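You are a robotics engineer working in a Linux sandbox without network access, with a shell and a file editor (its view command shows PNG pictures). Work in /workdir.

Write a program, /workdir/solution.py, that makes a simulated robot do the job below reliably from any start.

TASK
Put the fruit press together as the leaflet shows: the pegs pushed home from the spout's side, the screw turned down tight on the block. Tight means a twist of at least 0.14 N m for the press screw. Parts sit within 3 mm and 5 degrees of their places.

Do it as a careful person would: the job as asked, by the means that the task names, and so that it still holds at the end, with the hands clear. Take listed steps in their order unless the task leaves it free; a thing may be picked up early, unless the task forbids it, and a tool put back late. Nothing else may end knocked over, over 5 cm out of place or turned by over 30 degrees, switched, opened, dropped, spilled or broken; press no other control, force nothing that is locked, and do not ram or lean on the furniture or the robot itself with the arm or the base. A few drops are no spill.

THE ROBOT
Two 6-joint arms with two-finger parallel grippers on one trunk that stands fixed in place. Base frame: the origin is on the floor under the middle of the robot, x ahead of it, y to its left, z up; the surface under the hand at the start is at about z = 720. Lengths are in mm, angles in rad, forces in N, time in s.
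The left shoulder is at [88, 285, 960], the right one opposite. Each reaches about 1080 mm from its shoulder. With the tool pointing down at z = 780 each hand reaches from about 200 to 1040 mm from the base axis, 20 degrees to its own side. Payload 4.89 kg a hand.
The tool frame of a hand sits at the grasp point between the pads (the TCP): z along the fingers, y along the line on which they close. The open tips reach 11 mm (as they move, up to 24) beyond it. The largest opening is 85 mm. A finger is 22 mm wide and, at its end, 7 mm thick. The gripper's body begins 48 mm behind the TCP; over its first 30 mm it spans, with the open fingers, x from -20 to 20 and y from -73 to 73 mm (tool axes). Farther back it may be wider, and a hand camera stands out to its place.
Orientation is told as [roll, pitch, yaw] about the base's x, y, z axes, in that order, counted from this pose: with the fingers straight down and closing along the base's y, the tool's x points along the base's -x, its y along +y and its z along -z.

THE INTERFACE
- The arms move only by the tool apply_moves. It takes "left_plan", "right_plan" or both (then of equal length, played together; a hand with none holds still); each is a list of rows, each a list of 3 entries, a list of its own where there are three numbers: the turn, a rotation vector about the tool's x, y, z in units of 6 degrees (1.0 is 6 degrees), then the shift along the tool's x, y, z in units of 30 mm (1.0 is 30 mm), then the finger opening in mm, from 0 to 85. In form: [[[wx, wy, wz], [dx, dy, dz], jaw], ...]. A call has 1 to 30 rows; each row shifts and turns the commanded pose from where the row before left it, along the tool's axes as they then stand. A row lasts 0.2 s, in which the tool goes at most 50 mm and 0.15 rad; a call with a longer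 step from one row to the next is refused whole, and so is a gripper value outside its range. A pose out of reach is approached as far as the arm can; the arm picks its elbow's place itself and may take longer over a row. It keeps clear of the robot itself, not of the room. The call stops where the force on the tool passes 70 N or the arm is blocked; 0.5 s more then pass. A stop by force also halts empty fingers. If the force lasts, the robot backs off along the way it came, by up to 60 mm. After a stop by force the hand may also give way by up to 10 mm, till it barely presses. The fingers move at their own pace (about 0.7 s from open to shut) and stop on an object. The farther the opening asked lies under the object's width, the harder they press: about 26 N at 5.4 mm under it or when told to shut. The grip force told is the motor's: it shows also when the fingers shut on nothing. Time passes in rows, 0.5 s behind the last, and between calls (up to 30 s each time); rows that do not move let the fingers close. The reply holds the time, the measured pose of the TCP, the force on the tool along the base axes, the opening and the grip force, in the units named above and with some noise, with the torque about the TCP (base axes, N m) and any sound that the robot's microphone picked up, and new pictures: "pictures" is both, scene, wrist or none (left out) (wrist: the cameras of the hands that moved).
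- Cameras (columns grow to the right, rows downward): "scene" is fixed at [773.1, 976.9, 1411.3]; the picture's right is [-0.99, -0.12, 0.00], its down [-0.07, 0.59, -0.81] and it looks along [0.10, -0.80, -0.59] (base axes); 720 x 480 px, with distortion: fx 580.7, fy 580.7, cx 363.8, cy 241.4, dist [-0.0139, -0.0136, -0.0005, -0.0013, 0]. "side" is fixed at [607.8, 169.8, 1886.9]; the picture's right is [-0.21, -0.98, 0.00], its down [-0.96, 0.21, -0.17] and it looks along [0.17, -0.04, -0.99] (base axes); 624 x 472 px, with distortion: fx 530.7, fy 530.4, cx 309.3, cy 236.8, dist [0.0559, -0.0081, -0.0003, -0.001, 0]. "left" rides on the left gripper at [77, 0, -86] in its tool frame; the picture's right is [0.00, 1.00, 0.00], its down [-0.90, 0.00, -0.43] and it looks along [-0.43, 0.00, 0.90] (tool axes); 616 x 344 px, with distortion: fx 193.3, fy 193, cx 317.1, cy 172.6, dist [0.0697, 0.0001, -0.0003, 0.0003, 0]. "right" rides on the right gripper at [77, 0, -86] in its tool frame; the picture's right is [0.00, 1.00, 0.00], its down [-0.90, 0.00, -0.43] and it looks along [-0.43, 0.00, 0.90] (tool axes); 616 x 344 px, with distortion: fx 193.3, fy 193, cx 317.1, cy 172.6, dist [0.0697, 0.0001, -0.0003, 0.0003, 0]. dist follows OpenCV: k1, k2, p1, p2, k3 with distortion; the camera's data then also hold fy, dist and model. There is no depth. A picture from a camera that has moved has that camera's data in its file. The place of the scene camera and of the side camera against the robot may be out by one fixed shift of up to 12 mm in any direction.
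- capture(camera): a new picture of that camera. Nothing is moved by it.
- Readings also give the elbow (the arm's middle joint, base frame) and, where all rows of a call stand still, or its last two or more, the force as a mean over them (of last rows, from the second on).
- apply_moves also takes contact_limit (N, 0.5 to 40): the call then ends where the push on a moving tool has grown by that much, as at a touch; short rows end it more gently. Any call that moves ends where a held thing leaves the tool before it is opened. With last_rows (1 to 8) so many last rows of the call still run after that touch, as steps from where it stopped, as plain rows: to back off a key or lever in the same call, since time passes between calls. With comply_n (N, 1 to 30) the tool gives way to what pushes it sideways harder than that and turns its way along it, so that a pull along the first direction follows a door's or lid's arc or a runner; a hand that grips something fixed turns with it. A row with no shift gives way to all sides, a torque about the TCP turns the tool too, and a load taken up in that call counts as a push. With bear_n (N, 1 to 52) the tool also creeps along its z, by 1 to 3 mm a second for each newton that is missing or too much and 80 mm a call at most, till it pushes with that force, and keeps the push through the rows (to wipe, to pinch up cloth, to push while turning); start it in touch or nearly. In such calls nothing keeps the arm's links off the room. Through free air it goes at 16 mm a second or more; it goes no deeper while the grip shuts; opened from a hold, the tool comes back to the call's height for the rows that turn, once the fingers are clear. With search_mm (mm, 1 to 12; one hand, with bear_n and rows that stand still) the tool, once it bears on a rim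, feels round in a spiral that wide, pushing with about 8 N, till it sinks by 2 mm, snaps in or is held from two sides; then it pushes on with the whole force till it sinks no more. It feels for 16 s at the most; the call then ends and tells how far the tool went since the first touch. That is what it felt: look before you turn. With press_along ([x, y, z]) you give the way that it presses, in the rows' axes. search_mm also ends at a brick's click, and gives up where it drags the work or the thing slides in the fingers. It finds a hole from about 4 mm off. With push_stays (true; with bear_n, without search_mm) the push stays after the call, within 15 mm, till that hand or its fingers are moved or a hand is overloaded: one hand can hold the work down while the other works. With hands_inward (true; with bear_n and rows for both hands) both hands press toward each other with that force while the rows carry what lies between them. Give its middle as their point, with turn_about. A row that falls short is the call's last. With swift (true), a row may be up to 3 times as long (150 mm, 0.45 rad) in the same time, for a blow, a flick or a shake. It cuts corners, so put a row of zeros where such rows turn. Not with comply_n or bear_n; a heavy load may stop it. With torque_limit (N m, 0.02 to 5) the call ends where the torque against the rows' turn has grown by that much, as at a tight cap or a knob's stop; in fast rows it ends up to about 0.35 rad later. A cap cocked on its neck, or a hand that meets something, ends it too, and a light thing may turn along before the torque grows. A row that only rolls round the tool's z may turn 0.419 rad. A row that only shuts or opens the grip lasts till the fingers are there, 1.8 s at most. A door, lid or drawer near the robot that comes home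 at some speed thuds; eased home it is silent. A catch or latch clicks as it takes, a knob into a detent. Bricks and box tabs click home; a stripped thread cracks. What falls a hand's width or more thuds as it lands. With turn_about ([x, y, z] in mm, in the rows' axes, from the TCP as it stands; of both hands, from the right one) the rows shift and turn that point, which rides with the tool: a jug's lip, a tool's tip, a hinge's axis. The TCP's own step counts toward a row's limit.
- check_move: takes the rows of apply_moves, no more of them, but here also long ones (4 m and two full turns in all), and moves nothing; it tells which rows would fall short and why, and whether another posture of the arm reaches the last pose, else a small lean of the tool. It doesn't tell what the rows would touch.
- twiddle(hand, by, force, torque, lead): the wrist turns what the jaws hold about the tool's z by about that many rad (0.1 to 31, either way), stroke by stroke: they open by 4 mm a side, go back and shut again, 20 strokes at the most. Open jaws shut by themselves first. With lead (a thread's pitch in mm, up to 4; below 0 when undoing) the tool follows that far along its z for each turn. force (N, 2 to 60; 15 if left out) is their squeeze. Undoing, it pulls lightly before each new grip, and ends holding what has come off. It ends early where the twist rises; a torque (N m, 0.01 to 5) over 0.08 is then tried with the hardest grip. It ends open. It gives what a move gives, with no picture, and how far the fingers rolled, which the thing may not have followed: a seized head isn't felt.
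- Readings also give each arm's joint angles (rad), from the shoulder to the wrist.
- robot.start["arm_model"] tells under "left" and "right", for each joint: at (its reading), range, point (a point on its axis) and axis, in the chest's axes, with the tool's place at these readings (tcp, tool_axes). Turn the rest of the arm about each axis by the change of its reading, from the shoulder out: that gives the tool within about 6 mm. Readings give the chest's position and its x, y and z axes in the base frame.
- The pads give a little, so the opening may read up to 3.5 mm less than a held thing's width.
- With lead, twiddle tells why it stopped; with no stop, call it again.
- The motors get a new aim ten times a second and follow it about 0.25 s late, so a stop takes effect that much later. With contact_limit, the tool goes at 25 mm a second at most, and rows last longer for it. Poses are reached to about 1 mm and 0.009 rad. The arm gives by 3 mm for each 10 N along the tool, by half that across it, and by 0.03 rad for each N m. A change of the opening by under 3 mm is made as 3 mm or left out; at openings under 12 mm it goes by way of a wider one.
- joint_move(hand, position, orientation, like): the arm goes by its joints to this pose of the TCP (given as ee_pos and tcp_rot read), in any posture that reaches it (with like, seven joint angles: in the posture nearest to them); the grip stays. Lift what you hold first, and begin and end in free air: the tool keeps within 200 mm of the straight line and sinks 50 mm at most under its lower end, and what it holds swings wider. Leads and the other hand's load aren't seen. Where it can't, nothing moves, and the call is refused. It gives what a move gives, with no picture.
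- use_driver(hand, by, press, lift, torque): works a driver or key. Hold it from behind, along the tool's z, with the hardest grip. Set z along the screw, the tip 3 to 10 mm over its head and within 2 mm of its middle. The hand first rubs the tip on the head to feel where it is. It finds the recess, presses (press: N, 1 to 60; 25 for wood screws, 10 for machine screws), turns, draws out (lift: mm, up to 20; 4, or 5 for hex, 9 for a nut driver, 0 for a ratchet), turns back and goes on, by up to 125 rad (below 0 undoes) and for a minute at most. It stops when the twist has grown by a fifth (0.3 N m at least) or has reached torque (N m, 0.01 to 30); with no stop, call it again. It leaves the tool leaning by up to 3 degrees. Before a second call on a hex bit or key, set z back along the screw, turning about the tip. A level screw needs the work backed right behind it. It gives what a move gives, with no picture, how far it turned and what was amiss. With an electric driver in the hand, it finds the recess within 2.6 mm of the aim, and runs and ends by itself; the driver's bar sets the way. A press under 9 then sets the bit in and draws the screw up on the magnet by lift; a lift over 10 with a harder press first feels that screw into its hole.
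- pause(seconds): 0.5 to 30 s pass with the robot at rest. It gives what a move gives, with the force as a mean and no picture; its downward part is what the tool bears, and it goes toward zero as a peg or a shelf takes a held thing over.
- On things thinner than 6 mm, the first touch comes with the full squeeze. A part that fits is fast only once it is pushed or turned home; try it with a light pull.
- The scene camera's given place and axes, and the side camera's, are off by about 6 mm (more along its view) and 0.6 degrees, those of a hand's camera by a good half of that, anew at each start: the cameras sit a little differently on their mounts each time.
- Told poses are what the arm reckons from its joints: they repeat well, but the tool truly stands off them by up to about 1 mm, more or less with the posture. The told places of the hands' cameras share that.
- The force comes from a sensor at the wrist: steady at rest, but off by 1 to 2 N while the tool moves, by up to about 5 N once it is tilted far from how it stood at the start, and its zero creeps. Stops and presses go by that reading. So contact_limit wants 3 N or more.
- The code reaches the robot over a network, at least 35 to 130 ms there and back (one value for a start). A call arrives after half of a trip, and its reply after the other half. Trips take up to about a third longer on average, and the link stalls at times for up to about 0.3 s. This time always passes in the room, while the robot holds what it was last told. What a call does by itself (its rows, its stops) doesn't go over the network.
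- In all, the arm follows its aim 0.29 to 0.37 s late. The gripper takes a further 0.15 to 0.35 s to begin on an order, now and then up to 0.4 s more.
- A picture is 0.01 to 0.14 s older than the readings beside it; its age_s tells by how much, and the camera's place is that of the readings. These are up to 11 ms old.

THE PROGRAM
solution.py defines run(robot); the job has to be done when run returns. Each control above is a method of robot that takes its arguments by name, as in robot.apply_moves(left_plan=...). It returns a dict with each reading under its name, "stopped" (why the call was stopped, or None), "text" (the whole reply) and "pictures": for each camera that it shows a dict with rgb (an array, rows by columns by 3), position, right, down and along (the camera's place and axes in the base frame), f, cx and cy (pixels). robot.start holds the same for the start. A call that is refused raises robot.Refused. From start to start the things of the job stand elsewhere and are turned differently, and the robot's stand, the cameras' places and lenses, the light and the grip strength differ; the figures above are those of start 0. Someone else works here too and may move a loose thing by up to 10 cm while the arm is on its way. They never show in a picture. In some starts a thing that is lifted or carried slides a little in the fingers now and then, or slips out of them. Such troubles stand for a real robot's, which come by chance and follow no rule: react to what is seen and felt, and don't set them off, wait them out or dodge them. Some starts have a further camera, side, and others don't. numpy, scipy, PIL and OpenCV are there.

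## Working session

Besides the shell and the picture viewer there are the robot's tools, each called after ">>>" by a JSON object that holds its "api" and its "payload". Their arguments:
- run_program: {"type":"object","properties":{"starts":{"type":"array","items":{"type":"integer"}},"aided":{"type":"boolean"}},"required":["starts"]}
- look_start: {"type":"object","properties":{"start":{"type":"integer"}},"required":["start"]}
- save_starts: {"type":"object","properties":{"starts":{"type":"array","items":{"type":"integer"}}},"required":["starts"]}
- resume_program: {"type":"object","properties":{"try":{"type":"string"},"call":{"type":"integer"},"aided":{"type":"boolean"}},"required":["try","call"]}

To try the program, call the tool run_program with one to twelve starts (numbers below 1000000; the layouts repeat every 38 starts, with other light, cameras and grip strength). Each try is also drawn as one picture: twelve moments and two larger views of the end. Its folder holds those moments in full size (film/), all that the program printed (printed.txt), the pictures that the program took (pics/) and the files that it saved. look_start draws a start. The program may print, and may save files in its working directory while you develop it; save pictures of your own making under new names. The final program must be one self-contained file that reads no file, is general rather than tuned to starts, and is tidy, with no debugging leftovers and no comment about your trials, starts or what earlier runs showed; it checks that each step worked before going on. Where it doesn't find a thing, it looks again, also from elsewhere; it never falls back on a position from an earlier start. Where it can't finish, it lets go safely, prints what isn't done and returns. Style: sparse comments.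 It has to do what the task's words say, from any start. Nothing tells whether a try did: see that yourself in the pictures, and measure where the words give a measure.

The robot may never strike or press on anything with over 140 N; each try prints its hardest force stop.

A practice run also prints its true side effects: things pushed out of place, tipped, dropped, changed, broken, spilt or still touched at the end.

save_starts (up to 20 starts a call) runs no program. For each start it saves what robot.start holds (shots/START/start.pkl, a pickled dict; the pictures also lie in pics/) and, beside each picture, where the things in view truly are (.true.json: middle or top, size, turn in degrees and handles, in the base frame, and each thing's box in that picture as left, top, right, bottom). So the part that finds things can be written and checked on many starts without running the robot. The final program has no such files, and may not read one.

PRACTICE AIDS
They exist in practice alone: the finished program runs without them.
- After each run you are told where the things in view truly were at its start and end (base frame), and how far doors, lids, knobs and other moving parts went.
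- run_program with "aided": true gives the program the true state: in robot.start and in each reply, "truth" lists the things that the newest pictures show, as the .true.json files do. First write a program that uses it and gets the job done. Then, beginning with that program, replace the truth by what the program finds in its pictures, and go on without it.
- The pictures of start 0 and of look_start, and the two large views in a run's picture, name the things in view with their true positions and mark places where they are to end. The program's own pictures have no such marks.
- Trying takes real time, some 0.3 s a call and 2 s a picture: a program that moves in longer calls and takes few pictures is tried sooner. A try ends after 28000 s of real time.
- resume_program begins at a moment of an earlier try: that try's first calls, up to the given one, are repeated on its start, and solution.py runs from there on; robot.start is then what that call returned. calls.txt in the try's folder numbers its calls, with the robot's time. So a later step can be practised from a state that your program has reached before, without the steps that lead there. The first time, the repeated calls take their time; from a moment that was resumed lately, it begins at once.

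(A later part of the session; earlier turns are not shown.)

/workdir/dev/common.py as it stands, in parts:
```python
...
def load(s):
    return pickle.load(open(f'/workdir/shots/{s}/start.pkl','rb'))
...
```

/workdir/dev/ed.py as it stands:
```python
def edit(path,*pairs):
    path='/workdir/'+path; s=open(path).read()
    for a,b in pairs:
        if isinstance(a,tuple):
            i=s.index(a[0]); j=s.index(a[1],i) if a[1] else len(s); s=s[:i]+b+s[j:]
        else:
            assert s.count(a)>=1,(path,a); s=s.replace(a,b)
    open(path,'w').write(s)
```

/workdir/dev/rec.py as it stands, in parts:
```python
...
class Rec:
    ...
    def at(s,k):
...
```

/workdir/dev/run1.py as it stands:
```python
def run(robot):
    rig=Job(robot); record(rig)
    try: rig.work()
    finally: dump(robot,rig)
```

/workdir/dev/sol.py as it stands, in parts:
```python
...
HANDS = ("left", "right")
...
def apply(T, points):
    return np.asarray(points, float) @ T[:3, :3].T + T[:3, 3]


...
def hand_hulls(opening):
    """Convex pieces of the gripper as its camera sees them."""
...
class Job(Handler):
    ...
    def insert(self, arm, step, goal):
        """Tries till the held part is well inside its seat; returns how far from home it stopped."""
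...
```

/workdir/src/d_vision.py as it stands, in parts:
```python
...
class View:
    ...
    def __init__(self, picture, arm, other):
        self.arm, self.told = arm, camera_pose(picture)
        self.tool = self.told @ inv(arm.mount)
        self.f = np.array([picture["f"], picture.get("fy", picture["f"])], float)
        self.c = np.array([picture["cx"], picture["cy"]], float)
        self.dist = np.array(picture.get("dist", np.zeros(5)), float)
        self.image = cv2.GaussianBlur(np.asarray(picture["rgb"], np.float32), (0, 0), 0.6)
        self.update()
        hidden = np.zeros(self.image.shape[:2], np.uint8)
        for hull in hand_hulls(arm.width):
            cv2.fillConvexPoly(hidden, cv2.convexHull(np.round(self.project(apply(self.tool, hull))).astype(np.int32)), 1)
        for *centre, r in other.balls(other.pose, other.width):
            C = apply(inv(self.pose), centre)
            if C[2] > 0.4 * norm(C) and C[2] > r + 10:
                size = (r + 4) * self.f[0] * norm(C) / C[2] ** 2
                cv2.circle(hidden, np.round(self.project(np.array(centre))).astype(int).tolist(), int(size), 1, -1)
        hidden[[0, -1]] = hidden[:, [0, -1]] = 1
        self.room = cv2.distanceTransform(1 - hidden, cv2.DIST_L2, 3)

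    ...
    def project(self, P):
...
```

>>> {"api": "run_program", "payload": {"starts": [39,41,43,44,46,48,49,50], "aided": true}}

```text
start 39: the program ran to its end; ended at 996 s after 686 calls; force stops 0; side effects: none; picture: runs/014_start39/film.png
truly, at the start (base frame, mm): press base middle [870.0, -39.0, 764.0], turned -86.0 degrees; press post middle [809.0, 171.0, 738.0], turned -84.0 degrees; press post middle [802.0, 244.0, 738.0], turned -98.0 degrees; press peg middle [686.0, 93.0, 728.0], turned -93.0 degrees; press peg middle [714.0, 38.0, 728.0], turned -79.0 degrees; press peg middle [706.0, -22.0, 728.0], turned -70.0 degrees; press peg middle [695.0, -90.0, 728.0], turned -112.0 degrees; slatted basket middle [1049.0, -199.0, 760.0], turned -68.0 degrees; pressing block middle [687.0, -364.0, 743.0], turned -85.0 degrees; press beam middle [820.0, 329.0, 739.0], turned -1.0 degrees; press screw middle [820.0, -473.0, 737.0], turned -149.0 degrees; screw block middle [790.0, -340.0, 740.0], turned -90.0 degrees
truly, at the end (base frame, mm): press base middle [749.0, -60.0, 764.0], turned -120.0 degrees; press post middle [704.0, -140.0, 853.0], turned -120.0 degrees; press post middle [796.0, 19.0, 853.0], turned -120.0 degrees; press peg middle [784.0, 27.0, 754.0], turned -122.0 degrees; press peg middle [691.0, -133.0, 944.0], turned -121.0 degrees; press peg middle [784.0, 25.0, 944.0], turned -119.0 degrees; press peg middle [691.0, -134.0, 754.0], turned -118.0 degrees; slatted basket middle [749.0, -60.0, 827.0], turned -81.0 degrees; pressing block middle [749.0, -60.0, 865.0], turned -56.0 degrees; press beam middle [750.0, -60.0, 929.0], turned -120.0 degrees; press screw middle [750.0, -60.0, 948.0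], turned -162.0 degrees
.......................................................................................................................................................................................................................................................................................................................................................................................................................................................................................................................................................................................................................................................................................................................................................................................................................................................................................................................................................................................................................................................................................................................................................................................................................................................................................................................................................................................................................................................................................................................................................................................................................................................................................................................................................................................................................................................................................................................................................................................................................................................................................................................................................................................................................................................................................................................................................................................................................................................................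............................................................................................................................

start 41: the program ran to its end; ended at 633 s after 276 calls; force stops 0; side effects: none; picture: runs/014_start41/film.png
truly, at the start (base frame, mm): press base middle [933.0, 71.0, 764.0], turned -106.0 degrees; press post middle [789.0, 255.0, 738.0], turned -84.0 degrees; press post middle [830.0, 339.0, 738.0], turned -90.0 degrees; press peg middle [732.0, 195.0, 728.0], turned -90.0 degrees; press peg middle [749.0, 130.0, 728.0], turned -91.0 degrees; press peg middle [710.0, 88.0, 728.0], turned -89.0 degrees; press peg middle [734.0, 38.0, 728.0], turned -70.0 degrees; slatted basket middle [910.0, -135.0, 760.0], turned -90.0 degrees; pressing block middle [742.0, -115.0, 743.0], turned 69.0 degrees; press beam middle [915.0, 520.0, 739.0], turned -57.0 degrees; press screw middle [928.0, -277.0, 737.0], turned -68.0 degrees; screw block middle [790.0, -240.0, 740.0], turned -90.0 degrees
truly, at the end (base frame, mm): press base middle [933.0, 71.0, 764.0], turned -106.0 degrees; press post middle [789.0, 255.0, 738.0], turned -84.0 degrees; press post middle [830.0, 339.0, 738.0], turned -90.0 degrees; press peg middle [732.0, 195.0, 728.0], turned -90.0 degrees; press peg middle [749.0, 130.0, 728.0], turned -91.0 degrees; press peg middle [661.0, 112.0, 729.0], turned 1.0 degrees; press peg middle [734.0, 38.0, 728.0], turned -70.0 degrees; slatted basket middle [910.0, -135.0, 760.0], turned -90.0 degrees; pressing block middle [742.0, -115.0, 743.0], turned 69.0 degrees; press beam middle [915.0, 520.0, 739.0], turned -57.0 degrees; press screw middle [928.0, -277.0, 737.0], turned -68.0 degrees
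................................................................................................................................................................................................................................................................................................................................................................................................................................................................................................................................................................................................................................................................................................................................................................................................................................................................................................................................................................................................................................................................................................................................................................................................................................................................................................................................................................................................................................................................................................................................................................................................................................................................................................................................................................................................................................................................................................................................................................................................................................................................................................................................................................................................................................................................................................................................................................................................................................................................................................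...................................................................................................

start 43: the program ran to its end; ended at 939 s after 613 calls; force stops 0; side effects: none; picture: runs/014_start43/film.png
truly, at the start (base frame, mm): press base middle [856.0, 37.0, 764.0], turned -62.0 degrees; press post middle [724.0, 239.0, 738.0], turned -83.0 degrees; press post middle [713.0, 325.0, 738.0], turned -91.0 degrees; press peg middle [631.0, 143.0, 728.0], turned -88.0 degrees; press peg middle [638.0, 67.0, 728.0], turned -92.0 degrees; press peg middle [648.0, 2.0, 728.0], turned -92.0 degrees; press peg middle [630.0, -67.0, 728.0], turned -85.0 degrees; slatted basket middle [913.0, -218.0, 760.0], turned 137.0 degrees; pressing block middle [789.0, -183.0, 743.0], turned -179.0 degrees; press beam middle [701.0, 510.0, 739.0], turned -91.0 degrees; press screw middle [898.0, -369.0, 737.0], turned -146.0 degrees; screw block middle [740.0, -290.0, 740.0], turned -90.0 degrees
truly, at the end (base frame, mm): press base middle [794.0, 39.0, 764.0], turned -90.0 degrees; press post middle [795.0, -53.0, 853.0], turned -90.0 degrees; press post middle [796.0, 131.0, 853.0], turned -90.0 degrees; press peg middle [783.0, 132.0, 944.0], turned -94.0 degrees; press peg middle [782.0, 132.0, 754.0], turned -93.0 degrees; press peg middle [780.0, -53.0, 754.0], turned -89.0 degrees; press peg middle [781.0, -53.0, 944.0], turned -90.0 degrees; slatted basket middle [795.0, 39.0, 827.0], turned 144.0 degrees; pressing block middle [795.0, 40.0, 865.0], turned -158.0 degrees; press beam middle [796.0, 39.0, 929.0], turned -91.0 degrees; press screw middle [796.0, 39.0, 948.0], turned -143.0 degrees
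................................................................................................................................................................................................................................................................................................................................................................................................................................................................................................................................................................................................................................................................................................................................................................................................................................................................................................................................................................................................................................................................................................................................................................................................................................................................................................................................................................................................................................................................................................................................................................................................................................................................................................................................................................................................................................................................................................................................................................................................................................................................................................................................................................................................................................................................................................................................................................................................................................................................................................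...................................................................................................

start 44: the program ran to its end; ended at 1139 s after 749 calls; force stops 0; side effects: none; picture: runs/014_start44/film.png
truly, at the start (base frame, mm): press base middle [924.0, 101.0, 764.0], turned 116.0 degrees; press post middle [873.0, 301.0, 738.0], turned -86.0 degrees; press post middle [907.0, 368.0, 738.0], turned -81.0 degrees; press peg middle [734.0, 219.0, 728.0], turned -69.0 degrees; press peg middle [717.0, 166.0, 728.0], turned -93.0 degrees; press peg middle [692.0, 79.0, 728.0], turned -72.0 degrees; press peg middle [734.0, 5.0, 728.0], turned -87.0 degrees; slatted basket middle [964.0, -162.0, 760.0], turned 159.0 degrees; pressing block middle [710.0, -61.0, 743.0], turned 100.0 degrees; press beam middle [891.0, 471.0, 739.0], turned -175.0 degrees; press screw middle [851.0, -111.0, 737.0], turned 19.0 degrees; screw block middle [790.0, -240.0, 740.0], turned -90.0 degrees
truly, at the end (base frame, mm): press base middle [823.0, 160.0, 764.0], turned -75.0 degrees; press post middle [800.0, 250.0, 853.0], turned -76.0 degrees; press post middle [848.0, 72.0, 853.0], turned -75.0 degrees; press peg middle [835.0, 69.0, 754.0], turned -77.0 degrees; press peg middle [834.0, 68.0, 944.0], turned -75.0 degrees; press peg middle [787.0, 247.0, 754.0], turned -77.0 degrees; press peg middle [787.0, 247.0, 944.0], turned -76.0 degrees; slatted basket middle [824.0, 161.0, 827.0], turned -172.0 degrees; pressing block middle [824.0, 161.0, 865.0], turned 115.0 degrees; press beam middle [824.0, 160.0, 929.0], turned 105.0 degrees; press screw middle [824.0, 160.0, 948.0], turned -176.0 degrees
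................................................................................................................................................................................................................................................................................................................................................................................................................................................................................................................................................................................................................................................................................................................................................................................................................................................................................................................................................................................................................................................................................................................................................................................................................................................................................................................................................................................................................................................................................................................................................................................................................................................................................................................................................................................................................................................................................................................................................................................................................................................................................................................................................................................................................................................................................................................................................................................................................................................................................................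...................................................................................................

start 46: the program ran to its end; ended at 938 s after 648 calls; force stops 0; side effects: none; picture: runs/014_start46/film.png
truly, at the start (base frame, mm): press base middle [882.0, 62.0, 764.0], turned -87.0 degrees; press post middle [795.0, 230.0, 738.0], turned -92.0 degrees; press post middle [764.0, 323.0, 738.0], turned -103.0 degrees; press peg middle [714.0, 135.0, 728.0], turned -115.0 degrees; press peg middle [726.0, 71.0, 728.0], turned -68.0 degrees; press peg middle [690.0, 18.0, 728.0], turned -86.0 degrees; press peg middle [681.0, -65.0, 728.0], turned -90.0 degrees; slatted basket middle [1012.0, -278.0, 760.0], turned 93.0 degrees; pressing block middle [1048.0, -68.0, 743.0], turned 99.0 degrees; press beam middle [770.0, 440.0, 739.0], turned -4.0 degrees; press screw middle [851.0, -169.0, 737.0], turned 82.0 degrees; screw block middle [790.0, -290.0, 740.0], turned -90.0 degrees
truly, at the end (base frame, mm): press base middle [750.0, -60.0, 764.0], turned -119.0 degrees; press post middle [705.0, -140.0, 853.0], turned -120.0 degrees; press post middle [797.0, 20.0, 853.0], turned -120.0 degrees; press peg middle [694.0, -133.0, 754.0], turned -121.0 degrees; press peg middle [785.0, 26.0, 944.0], turned -119.0 degrees; press peg middle [785.0, 27.0, 755.0], turned -121.0 degrees; press peg middle [693.0, -133.0, 944.0], turned -120.0 degrees; slatted basket middle [751.0, -60.0, 827.0], turned 98.0 degrees; pressing block middle [750.0, -60.0, 865.0], turned 67.0 degrees; press beam middle [751.0, -60.0, 929.0], turned -120.0 degrees; press screw middle [751.0, -60.0, 948.0], turned -164.0 degrees
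................................................................................................................................................................................................................................................................................................................................................................................................................................................................................................................................................................................................................................................................................................................................................................................................................................................................................................................................................................................................................................................................................................................................................................................................................................................................................................................................................................................................................................................................................................................................................................................................................................................................................................................................................................................................................................................................................................................................................................................................................................................................................................................................................................................................................................................................................................................................................................................................................................................................................................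...................................................................................................

start 48: the program ran to its end; ended at 920 s after 663 calls; force stops 0; side effects: none; picture: runs/014_start48/film.png
truly, at the start (base frame, mm): press base middle [877.0, 48.0, 764.0], turned 89.0 degrees; press post middle [839.0, 256.0, 738.0], turned -92.0 degrees; press post middle [864.0, 316.0, 738.0], turned -89.0 degrees; press peg middle [681.0, 176.0, 728.0], turned -66.0 degrees; press peg middle [727.0, 110.0, 728.0], turned -72.0 degrees; press peg middle [695.0, 12.0, 728.0], turned -67.0 degrees; press peg middle [678.0, -42.0, 728.0], turned -89.0 degrees; slatted basket middle [1060.0, -61.0, 760.0], turned -141.0 degrees; pressing block middle [632.0, -135.0, 743.0], turned 86.0 degrees; press beam middle [714.0, 457.0, 739.0], turned -36.0 degrees; press screw middle [882.0, -316.0, 737.0], turned 40.0 degrees; screw block middle [740.0, -290.0, 740.0], turned -90.0 degrees
truly, at the end (base frame, mm): press base middle [764.0, 41.0, 764.0], turned -120.0 degrees; press post middle [719.0, -39.0, 853.0], turned -121.0 degrees; press post middle [813.0, 119.0, 853.0], turned -121.0 degrees; press peg middle [800.0, 126.0, 754.0], turned -119.0 degrees; press peg middle [706.0, -31.0, 944.0], turned -121.0 degrees; press peg middle [799.0, 128.0, 944.0], turned -123.0 degrees; press peg middle [708.0, -32.0, 755.0], turned -121.0 degrees; slatted basket middle [766.0, 40.0, 827.0], turned -167.0 degrees; pressing block middle [766.0, 39.0, 865.0], turned 98.0 degrees; press beam middle [766.0, 40.0, 929.0], turned -121.0 degrees; press screw middle [766.0, 40.0, 948.0], turned -163.0 degrees
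................................................................................................................................................................................................................................................................................................................................................................................................................................................................................................................................................................................................................................................................................................................................................................................................................................................................................................................................................................................................................................................................................................................................................................................................................................................................................................................................................................................................................................................................................................................................................................................................................................................................................................................................................................................................................................................................................................................................................................................................................................................................................................................................................................................................................................................................................................................................................................................................................................................................................................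...................................................................................................

start 49: the program ran to its end; ended at 1051 s after 673 calls; force stops 0; side effects: none; picture: runs/014_start49/film.png
truly, at the start (base frame, mm): press base middle [1005.0, -112.0, 764.0], turned 113.0 degrees; press post middle [767.0, 166.0, 738.0], turned -99.0 degrees; press post middle [784.0, 230.0, 738.0], turned -89.0 degrees; press peg middle [655.0, 78.0, 728.0], turned -72.0 degrees; press peg middle [667.0, 29.0, 728.0], turned -90.0 degrees; press peg middle [772.0, -97.0, 728.0], turned -91.0 degrees; press peg middle [653.0, -78.0, 728.0], turned -78.0 degrees; slatted basket middle [632.0, -346.0, 760.0], turned 119.0 degrees; pressing block middle [794.0, 15.0, 743.0], turned 40.0 degrees; press beam middle [732.0, 363.0, 739.0], turned 5.0 degrees; press screw middle [881.0, -347.0, 737.0], turned -41.0 degrees; screw block middle [740.0, -340.0, 740.0], turned -90.0 degrees
truly, at the end (base frame, mm): press base middle [783.0, -37.0, 764.0], turned -119.0 degrees; press post middle [829.0, 43.0, 853.0], turned -119.0 degrees; press post middle [740.0, -118.0, 853.0], turned 61.0 degrees; press peg middle [728.0, -111.0, 944.0], turned -119.0 degrees; press peg middle [817.0, 50.0, 944.0], turned -119.0 degrees; press peg middle [728.0, -112.0, 755.0], turned -118.0 degrees; press peg middle [816.0, 50.0, 755.0], turned -117.0 degrees; slatted basket middle [783.0, -38.0, 827.0], turned 137.0 degrees; pressing block middle [784.0, -37.0, 865.0], turned 60.0 degrees; press beam middle [785.0, -37.0, 929.0], turned 61.0 degrees; press screw middle [785.0, -37.0, 948.0], turned -157.0 degrees
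................................................................................................................................................................................................................................................................................................................................................................................................................................................................................................................................................................................................................................................................................................................................................................................................................................................................................................................................................................................................................................................................................................................................................................................................................................................................................................................................................................................................................................................................................................................................................................................................................................................................................................................................................................................................................................................................................................................................................................................................................................................................................................................................................................................................................................................................................................................................................................................................................................................................................................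...................................................................................................

start 50: the program ran to its end; ended at 892 s after 587 calls; force stops 0; side effects: none; picture: runs/014_start50/film.png
truly, at the start (base frame, mm): press base middle [839.0, 66.0, 764.0], turned -81.0 degrees; press post middle [795.0, 246.0, 738.0], turned -85.0 degrees; press post middle [857.0, 311.0, 738.0], turned -86.0 degrees; press peg middle [642.0, 165.0, 728.0], turned -60.0 degrees; press peg middle [639.0, 95.0, 728.0], turned -100.0 degrees; press peg middle [634.0, 5.0, 728.0], turned -71.0 degrees; press peg middle [642.0, -61.0, 728.0], turned -85.0 degrees; slatted basket middle [911.0, -171.0, 760.0], turned -6.0 degrees; pressing block middle [770.0, -165.0, 743.0], turned -54.0 degrees; press beam middle [745.0, 431.0, 739.0], turned 28.0 degrees; press screw middle [754.0, -374.0, 737.0], turned 5.0 degrees; screw block middle [740.0, -290.0, 740.0], turned -90.0 degrees
truly, at the end (base frame, mm): press base middle [778.0, 59.0, 764.0], turned -90.0 degrees; press post middle [779.0, -33.0, 853.0], turned -91.0 degrees; press post middle [780.0, 151.0, 853.0], turned -91.0 degrees; press peg middle [764.0, -33.0, 944.0], turned -90.0 degrees; press peg middle [766.0, 152.0, 944.0], turned -92.0 degrees; press peg middle [765.0, -32.0, 755.0], turned -91.0 degrees; press peg middle [766.0, 151.0, 754.0], turned -93.0 degrees; slatted basket middle [781.0, 59.0, 827.0], turned 12.0 degrees; pressing block middle [779.0, 59.0, 865.0], turned -40.0 degrees; press beam middle [780.0, 60.0, 929.0], turned -91.0 degrees; press screw middle [780.0, 60.0, 948.0], turned -146.0 degrees
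................................................................................................................................................................................................................................................................................................................................................................................................................................................................................................................................................................................................................................................................................................................................................................................................................................................................................................................................................................................................................................................................................................................................................................................................................................................................................................................................................................................................................................................................................................................................................................................................................................................................................................................................................................................................................................................................................................................................................................................................................................................................................................................................................................................................................................................................................................................................................................................................................................................................................................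...................................................................................................
```

```bash
cd /workdir; python3 dev/brief.py 014 | cut -c1-1500
```

```text
014_start39 site [750.0 -60.0 720.8] 60.00 peg peg peg pegR* pegR* pegL* baseL slid#27[-0.1 0.7 1.9;0.1]* postL postL pegR pegR <53> <52> <53> <53> <53> basketR blockR slid#70[-0.0 -0.1 -0.7;2.1] <4> beamL pegR pegL screwR DONE 986s torque 0.270 spare 1.95
014_start41 site [750.0 -40.0 720.4] 60.00 block peg peg peg pegR* pegL conf#18:peg,0.00,q0.00 
   !!127s #18 the peg is not where it was!! site [750.0 -40.0 720.4] 60.00 block peg peg pegL conf#33:peg,0.00,q0.00 
   !!199s #33 the peg is not where it was!! site [750.0 -40.0 720.4] 60.00 block peg peg pegL conf#48:peg,0.00,q0.00 
   !!271s #48 the peg is not where it was!! site [750.0 -40.0 720.4] 60.00 block peg peg pegL conf#63:peg,0.00,q0.00 
   !!342s #63 the peg is not where it was!! site [750.0 -40.0 720.4] 60.00 block peg peg pegL conf#78:peg,0.00,q0.00 
   !!414s #78 the peg is not where it was!! site [750.0 -40.0 720.4] 60.00 block peg peg pegL conf#93:peg,0.00,q0.00 
   !!486s #93 the peg is not where it was!! site [750.0 -40.0 720.4] 60.00 block peg peg pegL conf#108:peg,0.00,q0.00 
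   !!557s #108 the peg is not where it was!! site [750.0 -40.0 720.4] 60.00 block peg peg pegL conf#123:peg,0.00,q0.00 
   !!628s #123 the peg is not where it was!! {Not done: post, post, lower peg, lower peg, basket, block, beam, upper peg, upper peg, screw, tightening}
014_start43 det:post,0.59 det:block,0.55 site [795.0 40.0 720.4] 90.00 baseL slid#15[-0.2 1.9 2.7;0.6]* postL postL conf#23:post,1.25,q0.07 
   !!173s #23 the post is not where it was!! conf#37:post,2.26,q0.10 det:post,0.98 site [795.5 39.9 720.7] 90.13 post postL* postL pegL pegL basketR blockR beamL pegL pegR screwR DONE 934s torque 0.260 spare 2.04
014_start44 site [825.0 160.0 720.8] 105.00 post peg peg pegL* pegL* postL {stop: stopped in row 14 (left hand): the held thing left the tool; the commanded pose is now the measured one} {slip at [815.0 360.8 832.7] [758.7 293.3 738.3]} 
   !!149s #23 the post slipped out of the left hand!! conf#37:base,2.14,q0.06 det:base,0.83 det:post,0.93 site [825.0 160.0 720.8] 105.00 post postL {stop: stopped in row 4 (left hand): the held thing left the tool; the commanded pose is now the measured one} {slip at [847.2 291.8 791.7] [735.8 269.2 733.8]} 
   !!222s #38 the post slipped out of the left hand!! det:post,0.90 site [825.0 160.0 720.8] 105.00 post postL slid#55[1.5 0.2 6.7;-1.7]* baseL* postL postL slid#68[0.4 0.1 2.4;1.7] <2> pegL pegL conf#78:peg,5.93,q1.00 basketR blockL <3> beamL {stop: stopped in row 4 (left hand): the held thing left the tool; the commanded pose is now the measured one} {slip at [890.1 471.1 792.2] [890.8 471.7 720.8]} 
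   !!676s #96 the beam slipped out of the left hand!! det:beam,0.96 site [824.2 161.4 720.5] 105.20 beamL pegL pegL screwL DONE 1135s torque 0.240 spare 1.96
014_start46 site [750.0 -60.0 720.7] 60.00 peg peg peg pegR* pegL* pegL* baseL* postL postL pegL pegL basketR blockR <23> beamL pegR pegR screwR DONE 928s torque 0.260 spare 1.88
014_start48 site [765.0 40.0 719.8] 60.00 peg peg peg pegR* pegL* pegL* baseL* postL postL pegL pegR basketR slid#54[3.5 -0.3 -3.3;0.2] blockR <22> <3> beamL <57> pegL pegL screwR misfit#94[0.3 1.5 0.0]g0.35q0.50 DONE 915s torque 0.260 spare 1.93
014_start49 site [780.0 -40.0 720.5] 60.00 block peg peg pegL* pegR* blockR* baseR*[down 14.76] conf#29:base,5.06,q0.90 postL postL {SOUND 271.60 heard: thud} {stop: stopped in row 7 (left hand): the held thing left the tool; the commanded pose is now the measured one} {slip at [786.4 229.7 912.9] [669.7 227.4 738.0]} 
   !!269s #36 the post slipped out of the left hand!! det:post,0.98 site [783.7 -37.2 720.3] 61.64 postL* postR pegL pegR basketR blockR slid#76[0.6 0.1 0.1;2.2] <3> beamL pegR pegR screwR DONE 1041s torque 0.250 spare 2.04
014_start50 site [780.0 60.0 720.9] 90.00 post postL* baseL* postL postL pegL pegR basketR blockR beamL pegL pegL screwR DONE 887s torque 0.250 spare 1.97
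```

```bash
cd /workdir; cat dev/fz.py; sed -n 1,200p runs/014_start41/printed.txt | grep -v detect | head -20 | cut -c1-220; OMP_NUM_THREADS=1 python3 dev/fz.py 1 0,0,616,344 2 014_41:18
```

```text
from rec import *
# fz.py scale box cols run:k ...
sc=float(sys.argv[1]); x0,y0,x1,y1=map(int,sys.argv[2].split(',')); cols=int(sys.argv[3]); ims=[]; cur=None
for a in sys.argv[4:]:
    s,k=a.split(':'); k=int(k)
    if s!=cur: r=None; r=Rec(s.replace('_','_start')); cur=s
    v=r.at(k)
    raw=cv2.resize(r.R[k]['pic']['rgb'][:,:,::-1],None,fx=sc,fy=sc,interpolation=cv2.INTER_CUBIC)[int(y0*sc):int(y1*sc),int(x0*sc):int(x1*sc)].copy()
    im=draw(r.w,v,sc)[int(y0*sc):int(y1*sc),int(x0*sc):int(x1*sc)].copy()
    cv2.putText(im,a,(3,16),0,0.6,(0,255,255),2); ims.append(np.clip(np.vstack([raw,im])*1.3,0,255).astype(np.uint8))
while len(ims)%cols: ims.append(ims[0]*0)
cv2.imwrite('/workdir/dev/v/a.png',np.vstack([np.hstack(ims[i:i+cols]) for i in range(0,len(ims),cols)]))
site [750.0 -40.0 720.4] 60.00 block peg peg peg
aside peg [708.7 88.0 728.8] [660.0 112.0 728.8]
take peg right 39.86 [29.6 57.0 64.2 90.0 90.0 -28.6]
  #14@89  confirm peg 0.46 0.00 0.99 16.88
  closed 16.80 [0.2 -0.2 0.5] [-0.1 0.1 -0.4]
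  lifted 16.80 [-0.1 -0.2 -0.3] [0.0 -0.0 0.0]
  #15@96 TRUE [-1 -1  0] tilt 90 90  in hand peg [0.1 -0.1 0.0] [0.0 -0.1 0.1] 0.00 [0.1 -0.1 0.1]
  #16@104 TRUE [ 0 -1  0] tilt 90 90  in hand peg [0.2 -0.1 0.1] [0.0 -0.0 0.1] 0.00 [-0.1 -0.1 0.3]
   stop: stopped in row 14 (right hand): the force on the tool changed by as much as was asked; the commanded pose now 
  down 6.06 [0.1 -0.2 0.5]
  #17@117  confirm peg 0.22 0.00 1.00 18.23
aside peg [732.5 38.4 728.8] [852.0 184.0 728.8]
take peg left 41.20 [-20.9 51.4 75.8 90.0 90.0 40.6]
  #18@127  confirm peg 0.00 0.00 0.00 0.00
Setback: the peg is not where it was
  #19@131  #20@135  #21@138  #22@142  #23@146  #24@150  #25@154  #26@162  #27@165  #28@169  #29@173  #30@176  #31@180  #32@185  confirm base 0.50 0.01 0.77 31.06
  confirm beam 1.22 0.00 1.00 3.74
  confirm post 0.63 0.00 0.95 12.26
  confirm post 0.50 0.01 0.95 27.36
  confirm basket 0.30 0.03 0.92 25.25
```

View /workdir/dev/v/a.png

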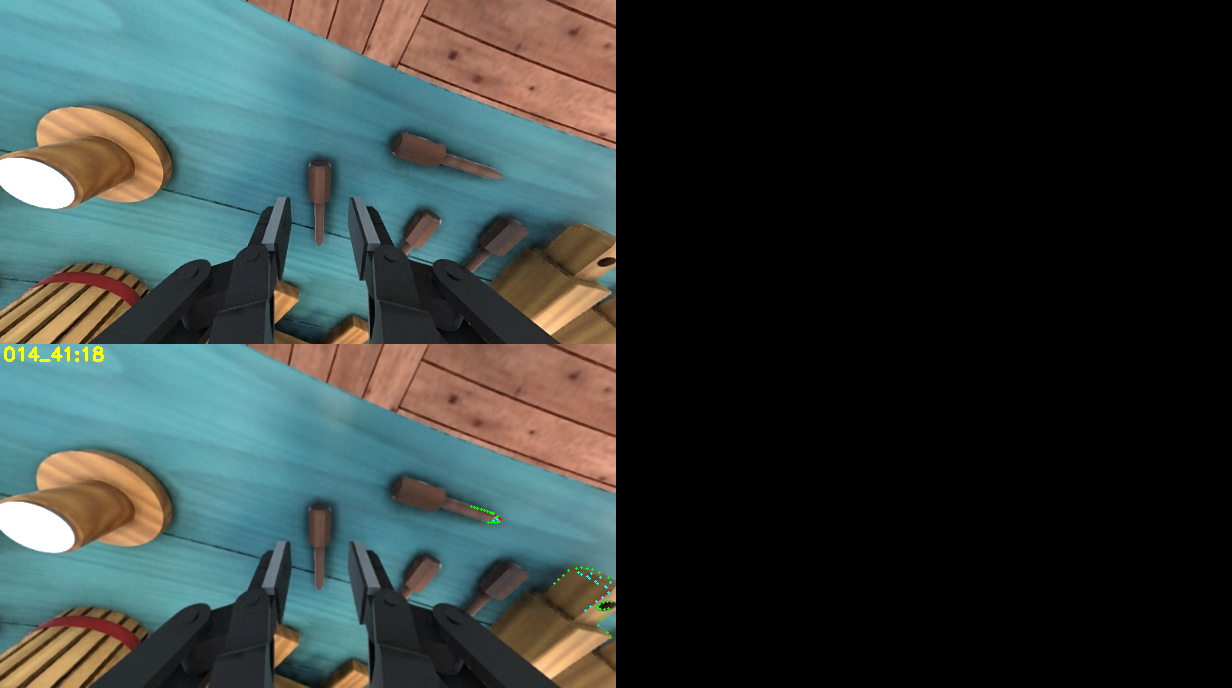

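```bash
cd /workdir/dev; cat rec.py | head -40; OMP_NUM_THREADS=1 python3 - <<'E'
from rec import *
r=Rec('014_start41'); v=r.at(18)
print(v.arm.correction, v.arm.mount[:3,3], v.arm.width, (v.room==0).mean())
for h in hand_hulls(v.arm.width): print(np.round(apply(v.back@v.tool,h)[:,2].min(),1),end=' ')
import glob
for d in sorted(glob.glob('../runs/01[234]*')):
    R=pickle.load(open(d+'/rec.pkl','rb'))[1]
    print(d[8:],*[np.round(R[-1]['arms'][a][2],1) for a in HANDS])
E
```

```text
from off import *
class Rec:
    def __init__(s,run,cls=None):
        s.start,s.R,s.table,s.ground=pickle.load(open(f'/workdir/runs/{run}/rec.pkl','rb'))
        s.rig=(cls or Job)(FakeRobot(s.start)); s.w=s.rig.world; s.w.table,s.w.ground=s.table,s.ground
    def at(s,k):
        e=s.R[k]; rig=s.rig; s.w.z=e['z']
        for a in rig.arms: a.pose,a.width,a.correction=e['arms'][a.name]; a.held=None
        arm=rig.left if e['cam']=='left' else rig.right
        v=View(e['pic'],arm,rig.other(arm)); arm.pose=v.tool
        for p,(pose,holder,grip,seat,*fg) in zip(s.w.parts,e['parts']):
            p.seat=seat; p.hand_over(None,pose)
            if holder:
                a=rig.left if holder=='left' else rig.right; a.held=p; p.hand_over(a,a.pose@grip); a.held_grip=fg[0] if fg else grip
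            elif seat and fg: p.hand_over(rig.base,pose,STEPS[seat-1])
        s.arm=arm; s.truth=e['truth']
        return v
NAMES={'base':'press base','beam':'press beam','post':'press post','peg':'press peg','basket':'slatted basket','block':'pressing block','stand':'screw block','screw':'press screw'}
def true_of(truth,p):
    th=truth['things'] if isinstance(truth,dict) else truth
    c=[t for t in th or [] if t['name']==NAMES[p.kind]]
    return min(c,key=lambda t:norm(np.array(t['centre'])-p.middle())) if c else None
if __name__=='__main__':
    r=Rec(sys.argv[1]); sc=float(sys.argv[2]); x0,y0,x1,y1=map(int,sys.argv[3].split(',')); cols=int(sys.argv[4]); ims=[]
    for k in map(int,sys.argv[5:]):
        v=r.at(k); im=draw(r.w,v,sc)[int(y0*sc):int(y1*sc),int(x0*sc):int(x1*sc)].copy()
        cv2.putText(im,str(k),(3,16),0,0.6,(0,255,255),2); ims.append(im)
    while len(ims)%cols: ims.append(ims[0]*0)
    cv2.imwrite('/workdir/dev/v/a.png',np.vstack([np.hstack(ims[i:i+cols]) for i in range(0,len(ims),cols)]))
[-1.22717248  0.20825839 12.35241516 -0.0687222  -0.0710152   0.14706463] [ 75.78441074  -0.4513993  -85.12425816] 34.8 0.7728122168529146
79.1 79.0 60.6 60.5 7.2 7.2 9.8 9.7 6.3 012_start0 [ 2.8 -0.6 -2.4 -0.2 -0.2 -0.2] [-2.1 -0.4 -0.2 -0.1  0.1 -0.1]
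012_start13 [-0.2 -0.6 -0.   0.4 -0.   0.2] [-0.5 -0.1  4.6  0.1  0.1  0.2]
012_start21 [-0.7  3.5 -2.4  0.1 -0.2  0.2] [ 0.9 -0.9  2.6 -0.4  0.6 -0. ]
012_start4 [ 3.7  5.3 -4.7 -0.  -0.5 -0.8] [-1.6  0.1 -0.1  0.2 -0.2  0.5]
012_start7 [-3.2  1.2  2.8 -0.1 -0.3 -0.3] [ 0.8 -0.7  0.2  0.3 -0.4 -0.8]
012_start9 [-1.5 -0.4  1.3  0.3  0.6 -0.3] [ 3.3 -2.9  4.4 -0.9 -0.2 -0.1]
013_start42 [ 0.7 -3.5 -0.9  0.1  0.1 -0.3] [ 0.8  4.3 -3.5  0.4 -0.3 -0.3]
013_start51 [ 1.9 -3.2 -4.7  0.1  0.2 -0.7] [ 0.1  1.9  5.2  0.4  0.1 -0.2]
013_start59 [-1.4 -3.5  2.3  0.  -0.7 -0. ] [ 1.1  1.7 10.3  0.5  0.4 -0.2]
014_start39 [ 0.3 -2.3 -4.6 -0.5 -0.4 -0.7] [ 0.5  1.9 -0.4  0.1  0.2  0.2]
014_start41 [-1.2  0.2 12.4 -0.1 -0.1  0.1] [-1.2  2.3 -2.  -0.4  0.1 -0.4]
014_start43 [ 1.2 -1.2  4.6  0.2 -0.2 -0. ] [-0.8  1.4  5.3  0.3  0.1 -0. ]
014_start44 [-1.1 -1.1  5.3 -0.2 -0.2  0.1] [-2.4  2.   0.4  0.2  0.3  0. ]
014_start46 [ 1.  -1.   1.   0.2 -0.4  0.3] [ 5.8 -2.4  0.   0.1  0.3 -0.1]
014_start48 [ 0.1 -1.6  3.9 -0.  -0.1  0.2] [-1.5  0.4 -4.2 -0.5  0.3  0.3]
014_start49 [ 1.4  0.1 -1.5 -0.  -0.6 -0.2] [ 0.1  2.   1.2 -0.3  0.3 -0. ]
014_start50 [ 2.   0.6 -3.2 -0.1  0.8 -0.4] [ 2.  -0.2  2.6  0.4 -0.4 -0.3]
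```

```bash
cd /workdir; python3 - <<'E'
import sys; sys.path.insert(0,'dev')
from ed import edit
edit('src/d_vision.py',("""            cv2.fillConvexPoly(hidden, cv2.convexHull(np.round(self.project(apply(self.tool, hull))).astype(np.int32)), 1)
""","""            ahead = np.maximum(apply(self.back @ self.tool, hull), (-np.inf, -np.inf, 11))
            cv2.fillConvexPoly(hidden, cv2.convexHull(np.round(self.project(apply(self.pose, ahead))).astype(np.int32)), 1)
"""))
E
dev/build.sh dev/hooks.py dev/run1.py
grep -n "take peg" runs/014_start39/printed.txt | cut -c1-80; awk '/take peg/{n++} n==5' runs/014_start39/printed.txt | head -48 | cut -c1-200
```

```text
26:take peg right 37.73 [18.1 45.1 88.6 90.0 90.0 -39.8]
36:take peg right 40.58 [21.5 48.6 81.4 90.0 90.0 -1.1]
46:take peg left 40.53 [-21.2 49.2 80.2 90.0 90.0 31.6]
96:take peg right 34.58 [35.4 52.2 82.8 72.4 103.4 -36.0]
108:take peg right 34.57 [6.8 38.3 116.1 70.5 100.4 -27.0]
180:take peg right 35.37 [-2.9 46.7 93.5 76.4 72.6 51.1]
192:take peg left 35.11 [-20.7 42.9 96.3 90.2 112.0 90.6]
take peg right 34.57 [6.8 38.3 116.1 70.5 100.4 -27.0]
  #49@360  confirm peg 0.30 0.00 1.00 17.46
  closed 17.20 [0.4 0.2 0.4] [-0.0 0.2 -0.3]
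  lifted 17.20 [0.0 0.7 -0.2] [-0.1 -0.0 -0.1]
  #50@368 TRUE [-1  0  2] tilt 90 90  in hand peg [-0.2 0.0 -0.2] [-0.0 -0.0 -0.0] 0.00 [-0.1 0.0 -0.4]
  #51@375 TRUE [0 0 3] tilt 88 90  in hand peg [0.0 -0.0 0.0] [0.0 0.1 0.0] 0.09 [0.6 -0.0 0.5]
  press [0.1 -0.7 -0.1] 0.21 0.62 24.94
  #52@376 TRUE [0 1 3] tilt 88 90  in hand peg [0.0 0.0 0.1] [-0.0 0.1 -0.0] 0.10 [0.6 0.0 0.7]
  press [0.2 -0.2 -0.0] 0.09 0.62 26.84
  push 51.70 52.69 [-2.5 1.0 0.8] [0.0 0.0 0.0]
  #53@386 TRUE [0 0 3] tilt 88 90  in hand peg [0.0 0.0 0.1] [-0.0 0.1 -0.0] 0.12 [0.7 0.0 1.1]
  press [-0.0 0.3 -0.1] 0.05 0.67 25.30
  #54@387 TRUE [0 0 3] tilt 88 90  in hand peg [-0.1 0.0 0.0] [-0.0 0.1 -0.0] 0.10 [0.7 -0.0 0.9]
  press [-0.4 0.2 -0.1] 0.02 0.61 26.13
  push 51.70 52.19 [-2.0 1.4 -0.2] [0.0 0.0 0.0]
  #55@396 TRUE [0 0 3] tilt 88 90  in hand peg [-0.0 -0.0 0.0] [0.0 0.1 0.0] 0.08 [0.5 -0.0 0.7]
  press [0.2 -0.7 -0.0] 0.15 0.62 25.07
  #56@398 TRUE [0 0 2] tilt 88 90  in hand peg [0.0 -0.0 0.1] [0.0 0.1 0.0] 0.10 [0.8 -0.0 0.8]
  press [0.3 -0.0 -0.0] 0.03 0.57 26.58
  push 51.70 53.00 [-2.0 2.1 0.1] [0.0 0.0 0.0]
  #57@407 TRUE [0 0 2] tilt 88 90  in hand peg [-0.0 -0.0 0.0] [0.0 0.1 0.0] 0.06 [0.9 -0.0 1.0]
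  press [0.0 0.3 0.0] 0.01 0.62 25.25
  #58@408 TRUE [0 0 2] tilt 88 90  in hand peg [-0.0 0.0 0.0] [-0.0 0.1 -0.0] 0.08 [0.7 0.0 1.0]
  press [-0.1 0.0 0.0] 0.00 0.64 26.15
  push 51.70 52.70 [-2.9 1.5 0.1] [0.0 0.0 0.0]
  #59@418 TRUE [0 0 2] tilt 88 90  in hand peg [0.0 -0.0 0.1] [0.0 0.1 0.0] 0.12 [0.8 0.0 0.8]
  press [0.1 -0.2 -0.0] 0.01 0.59 25.36
  #60@419 TRUE [0 0 2] tilt 88 90  in hand peg [-0.1 -0.0 -0.0] [0.0 0.0 0.0] 0.10 [0.8 -0.0 0.8]
  press [0.1 -0.4 0.1] 0.02 0.64 26.23
  push 51.70 53.12 [-3.8 2.9 1.5] [0.0 0.0 0.0]
  #61@428 TRUE [0 0 3] tilt 88 90  in hand peg [-0.0 -0.1 0.0] [0.0 0.0 0.0] 0.11 [0.7 -0.1 0.8]
  press [-0.4 0.3 0.0] 0.10 0.67 25.38
  #62@430 TRUE [0 0 3] tilt 88 90  in hand peg [-0.0 -0.0 0.0] [0.0 0.1 -0.0] 0.09 [0.7 -0.0 0.7]
  press [0.4 0.1 0.0] 0.03 0.57 26.48
  push 0.00 0.87 [-1.8 1.6 -0.5] [0.0 0.0 0.0]
  #63@458  press [-0.3 0.6 0.0] 0.12 0.59 33.53
  misfit peg [-0.0 0.0 0.0] 0.00 0.63 9.53
take basket right 44.34 [6.0 73.8 32.8 60.3 85.4 8.0]
  #64@465  confirm basket 0.83 0.19 0.90 21.40
  closed 9.20 [-0.3 0.1 0.5] [0.3 0.1 -0.3]
  lifted 9.20 [-0.3 0.0 -3.7] [0.1 -0.0 -0.0]
  #65@472 TRUE [ 1 -1 -1] tilt 1 0  in hand basket [1.0 -0.3 -0.6] [0.3 0.1 -0.0] 0.00 [1.1 -0.3 -0.8]
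  #66@481 TRUE [ 1  0 -1] tilt 0 0  in hand basket [1.0 -0.3 -0.5] [0.3 0.1 -0.0] 0.00 [1.0 -0.3 -0.6]
  press [0.2 0.4 -0.1] 0.17 0.85 32.61
  #67@483 TRUE [ 1 -1  0] tilt 0 0  in hand basket [0.9 -0.3 -0.5] [0.3 0.0 -0.0] 0.00 [1.0 -0.3 -0.6]
  press [0.1 -0.1 -0.2] 0.07 0.85 31.96
  push -1.50 0.61 [0.7 0.2 5.7] [0.2 0.3 0.0]
  #68@506  press [-0.0 0.2 0.1] 0.02 0.79 35.55
```

```bash
cd /workdir; awk '/take block/{n++} n==1' runs/014_start46/printed.txt | head -19 | cut -c1-170; echo; awk '/take basket/{n++} n==1' runs/014_start48/printed.txt | head -56 | grep -v "^  press\|closed\|lifted" | cut -c1-170
```

```text
take block right 28.06 [8.1 83.0 28.1 47.6 73.1 17.7]
  #57@457  confirm block 1.61 0.00 0.77 17.18
  closed 33.90 [3.6 -1.0 0.0] [0.1 -0.4 0.4]
  lifted 33.90 [3.5 -0.6 -0.6] [0.1 0.4 0.2]
  #58@464 TRUE [ 2  0 -2] tilt 1 1  in hand block [-0.3 -0.0 -0.1] [0.0 0.2 -0.0] 0.00 [-0.3 -0.0 -0.2]
  #59@473 TRUE [ 2  0 -1] tilt 1 0  in hand block [0.3 0.0 -0.1] [-0.0 -0.0 0.0] 0.00 [0.7 0.0 -0.9]
  press [-0.4 1.0 0.4] 0.42 0.80 20.64
  #60@474 TRUE [ 2  0 -2] tilt 1 0  in hand block [0.3 -0.0 -0.1] [0.0 -0.0 -0.0] 0.00 [0.7 0.0 -1.1]
  press [0.1 -0.0 0.3] 0.04 0.77 22.35
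  push 22.50 23.37 [1.1 0.1 2.5] [0.0 0.0 0.0]
  #61@486 TRUE [ 2  0 -2] tilt 0 0  in hand block [0.2 -0.0 -0.1] [-0.0 -0.0 0.0] 0.02 [0.9 0.0 -0.6]
  press [-0.1 -0.0 0.1] 0.04 0.84 20.55
  #62@488 TRUE [ 2  0 -2] tilt 0 0  in hand block [0.3 -0.0 -0.2] [0.0 0.0 -0.0] 0.00 [0.8 0.0 -1.2]
  press [0.1 -0.2 -0.0] 0.06 0.79 22.03
  push 0.00 0.96 [0.3 -0.2 3.6] [0.4 -0.1 0.0]
  #63@507  press [0.1 0.0 -0.0] 0.12 0.81 32.86
  misfit block [-0.0 0.0 0.8] 0.00 1.00 1.41
take beam left 46.64 [12.5 46.4 86.1 90.0 90.0 -16.0]
  #64@517  confirm beam 0.55 0.00 0.89 38.36

take basket right 37.66 [10.5 80.4 27.9 47.3 74.2 16.4]
  #53@401  confirm basket 0.27 0.01 0.91 20.36
  #54@408 TRUE [ 3  2 -4] tilt 1 0  in hand basket [3.5 -0.3 -3.3] [0.5 0.2 -0.2] 0.39 [3.5 -0.3 -3.3]
  #55@417 TRUE [ 0  2 -1] tilt 1 0  in hand basket [0.0 -0.2 -0.4] [0.2 -0.1 -0.1] 0.00 [-0.1 -0.1 -1.0]
  #56@418 TRUE [ 0  2 -2] tilt 1 0  in hand basket [0.1 -0.1 -0.4] [0.1 -0.1 -0.1] -0.10 [-0.1 0.0 -1.1]
  push 0.00 0.25 [0.9 0.5 2.5] [0.0 0.0 0.0]
  #57@438  press [-0.1 -0.1 0.0] 0.10 0.77 34.65
  misfit basket [1.4 -0.5 -0.0] 0.42 0.38 14.27
take block right 37.57 [14.3 37.7 99.8 90.0 90.0 -15.2]
  #58@446  confirm block 0.99 0.04 0.97 12.73
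  #59@453 TRUE [ 2  1 -1] tilt 0 0  in hand block [1.2 -0.2 -0.9] [0.2 -1.6 -0.0] 0.33 [1.2 -0.2 -0.9]
  #60@462 TRUE [0 1 1] tilt 2 0  in hand block [0.1 -0.0 0.0] [0.0 0.0 -0.0] 0.00 [0.1 -0.0 0.1]
  #61@464 TRUE [0 2 0] tilt 2 0  in hand block [0.1 -0.0 0.0] [0.0 0.0 -0.0] 0.00 [0.1 -0.0 -0.0]
  push 21.00 21.96 [0.7 1.5 2.3] [0.0 0.0 0.0]
  #62@476 TRUE [1 2 0] tilt 1 0  in hand block [0.1 -0.0 0.0] [0.0 0.0 -0.0] 0.00 [0.0 -0.0 -0.3]
  #63@477 TRUE [0 2 0] tilt 1 0  in hand block [0.1 -0.0 -0.0] [0.0 0.0 -0.0] 0.00 [0.3 -0.0 -0.8]
  push 1.50 3.14 [-0.2 -0.4 3.4] [0.0 0.0 0.0]
  #64@496  press [0.0 -0.1 0.1] 0.18 0.85 34.63
  misfit block [0.0 0.0 1.1] 0.00 0.70 5.48
take beam left 47.12 [15.0 41.2 97.0 90.0 90.0 128.5]
  #65@508  confirm beam 0.11 0.00 0.89 37.77
  #66@515 TRUE [-1  0 -1] tilt 0 0  in hand beam [-0.6 -0.2 -0.1] [-0.0 -0.1 0.1] 0.00 [-0.6 -0.2 -0.1]
  #67@526 TRUE [-1  0  0] tilt 1 0  in hand beam [-0.6 -0.2 -0.0] [-0.0 0.0 0.1] 0.00 [-0.7 -0.2 -0.0]
  #68@527 TRUE [ 0  0 -1] tilt 1 0  in hand beam [-0.6 -0.2 -0.0] [-0.0 -0.0 0.1] 0.00 [-0.7 -0.2 -0.0]
  #69@528 TRUE [-1  0 -1] tilt 1 0  in hand beam [-0.6 -0.2 -0.0] [-0.0 -0.0 0.1] 0.00 [-0.7 -0.2 -0.0]
  #70@530 TRUE [-1  0 -1] tilt 1 0  in hand beam [-0.6 -0.2 0.0] [-0.0 -0.0 0.1] 0.00 [-0.7 -0.2 -0.0]
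  push 56.00 57.45 [0.0 -0.6 3.8] [0.0 0.0 0.0]
  #71@543 TRUE [-1  0  0] tilt 1 0  in hand beam [-0.6 -0.2 -0.0] [-0.0 0.0 0.1] 0.00 [-0.7 -0.2 0.0]
  #72@544 TRUE [-1  0  0] tilt 1 0  in hand beam [-0.6 -0.2 -0.0] [-0.0 -0.0 0.1] 0.00 [-0.6 -0.2 -0.0]
  push -1.50 0.36 [-0.2 0.9 5.1] [0.0 0.0 0.0]
  #73@572  press [0.5 0.4 0.1] 0.13 0.76 14.82
  misfit beam [0.0 0.0 0.1] 0.00 0.82 25.11
take peg left 36.22 [-9.5 39.2 105.2 88.7 68.0 -86.6]
  #74@582  confirm peg 0.56 0.00 1.00 17.84
  #75@588 TRUE [ 0 -1  0] tilt 90 90  in hand peg [-0.4 -0.1 -0.3] [0.1 -0.1 0.1] 0.00 [-0.5 -0.2 -0.3]
  #76@593 TRUE [0 0 0] tilt 90 90  in hand peg [-0.3 -0.0 -0.3] [-0.0 -0.1 -0.0] 0.00 [-0.4 -0.0 -0.6]
  #77@594 TRUE [ 0  0 -1] tilt 90 90  in hand peg [-0.3 -0.0 -0.3] [-0.0 -0.1 -0.0] 0.00 [-0.2 -0.0 -0.7]
  #78@596 TRUE [ 0  0 -1] tilt 90 90  in hand peg [-0.3 -0.0 -0.2] [-0.0 -0.1 -0.0] 0.00 [-0.1 -0.0 -0.6]
  push -4.50 -5.00 [-0.7 0.7 0.5] [-0.1 -0.1 0.5]
```

```bash
cd /workdir; awk '/take base/{n++} n==1' runs/014_start49/printed.txt | head -12 | cut -c1-170; echo; grep -h -A7 "take base" runs/014_start{39,43,44,46,48,50}/printed.txt | grep "TRUE\|down\|lifted" | cut -c1-150; echo;  head -40 runs/014_start43/printed.txt | grep detect | sed 's/.*detect//' | tr '\n' ' '; OMP_NUM_THREADS=1 python3 dev/fz.py 0.8 0,0,616,344 3 014_49:27 014_49:28 014_43:23
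```

```text
take base right 41.30 [14.3 69.9 37.0 70.2 113.0 -47.2]
  #26@177  confirm base 0.75 0.00 0.89 53.40
  closed 4.60 [1.1 -0.1 0.4] [-0.2 -0.1 0.3]
  lifted 5.70 [-0.1 -0.3 -6.0] [-0.2 0.2 0.0]
  #27@183 TRUE [ 5 -3  3] tilt 5 1  in hand base [-0.2 -0.2 0.2] [0.1 -0.2 -0.0] 0.06 [-0.6 -0.3 3.7]
  #28@193 TRUE [-1 -4  9] tilt 13 1  in hand base [0.2 -0.0 0.2] [0.0 0.1 -0.0] 0.05 [4.3 0.0 8.3]
   stop: stopped in row 6 (right hand): the force on the tool changed by as much as was asked; the commanded pose now l
  down 14.76 [0.0 0.8 -5.8]
  #29@202  confirm base 5.06 0.03 0.90 51.82
take post left 44.64 [-9.5 57.6 59.5 105.0 90.0 0.0]
  #30@212  confirm post 0.29 0.00 0.97 31.80
  closed 25.80 [0.7 -0.3 0.1] [-0.7 0.3 -0.3]

  lifted 4.40 [-0.1 0.0 -7.4] [0.2 0.2 -0.0]
  #27@175 TRUE [1 0 2] tilt 1 0  in hand base [-0.1 0.7 1.9] [-1.0 0.1 -0.1] 0.73 [-0.1 0.7 1.9]
  #28@179 TRUE [1 0 0] tilt 0 0  in hand base [0.0 0.1 0.0] [-0.2 0.0 -0.0] 0.00 [0.1 0.2 -0.0]
  down 5.26 [-0.2 -0.2 -5.1]
  lifted 4.40 [0.0 0.2 -8.2] [0.3 -0.1 0.0]
  #15@103 TRUE [0 1 2] tilt 3 0  in hand base [-0.2 1.9 2.7] [-2.0 0.6 -0.4] 0.47 [-0.2 1.9 2.7]
  #16@106 TRUE [1 1 1] tilt 1 0  in hand base [0.1 0.8 0.5] [-0.6 0.1 -0.1] 0.00 [0.1 0.9 0.5]
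  down 5.42 [-0.2 0.0 -5.4]
  lifted 3.20 [-1.2 0.5 -7.9] [-0.4 -0.3 -0.0]
  #58@339 TRUE [0 1 1] tilt 2 1  in hand base [-0.4 1.1 0.9] [-1.3 0.3 -0.0] 0.65 [-0.4 1.1 0.9]
  #59@353 TRUE [1 0 1] tilt 0 0  in hand base [-0.0 0.2 0.1] [-0.1 -0.0 -0.0] 0.00 [-0.0 0.2 0.1]
  down 6.53 [-0.3 -0.5 -5.6]
  lifted 3.50 [0.3 0.3 -8.0] [0.3 0.0 0.0]
  #27@176 TRUE [-1  2  1] tilt 1 0  in hand base [-0.3 1.1 1.4] [-1.1 0.2 -0.2] 0.71 [-0.3 1.1 1.4]
  #28@181 TRUE [0 0 0] tilt 0 0  in hand base [0.0 0.1 0.1] [-0.1 -0.0 0.0] 0.00 [0.0 0.1 0.1]
  down 5.94 [-0.1 -0.7 -5.3]
  lifted 4.00 [-0.7 0.2 -7.3] [-0.3 0.2 0.0]
  #27@172 TRUE [ 0 -1  1] tilt 1 0  in hand base [-0.6 -0.4 1.0] [0.5 0.3 0.6] 0.22 [-0.5 -0.7 1.1]
  #28@184 TRUE [-1 -1  1] tilt 1 1  in hand base [-0.5 -0.7 1.1] [1.0 0.3 1.0] 0.70 [-0.5 -0.7 1.1]
  down 5.77 [-1.1 0.2 -5.2]
  lifted 4.10 [0.0 -0.3 -7.2] [-0.3 0.0 0.0]
  #19@129 TRUE [-1 -1  2] tilt 1 0  in hand base [-1.3 -0.2 1.1] [1.0 -0.4 0.9] 0.49 [-1.3 -0.2 1.1]
  #20@131 TRUE [ 0 -2  1] tilt 0 0  in hand base [-0.0 0.1 0.1] [0.2 0.0 0.0] 0.00 [-0.0 0.1 0.1]
  down 6.39 [0.1 0.0 -4.0]

 base 0.83  beam 0.80  post 0.75  post 0.59  basket 0.84  stand 0.72  block 0.55  peg 0.97  peg 0.80  peg 0.85  peg 0.77  base 0.90  beam 0.91  post 0.93  post 0.98  basket 0.89  stand 1.00  block 0.84  screw 0.80  peg 0.99  peg 0.96  peg 0.99  peg 0.96 
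```

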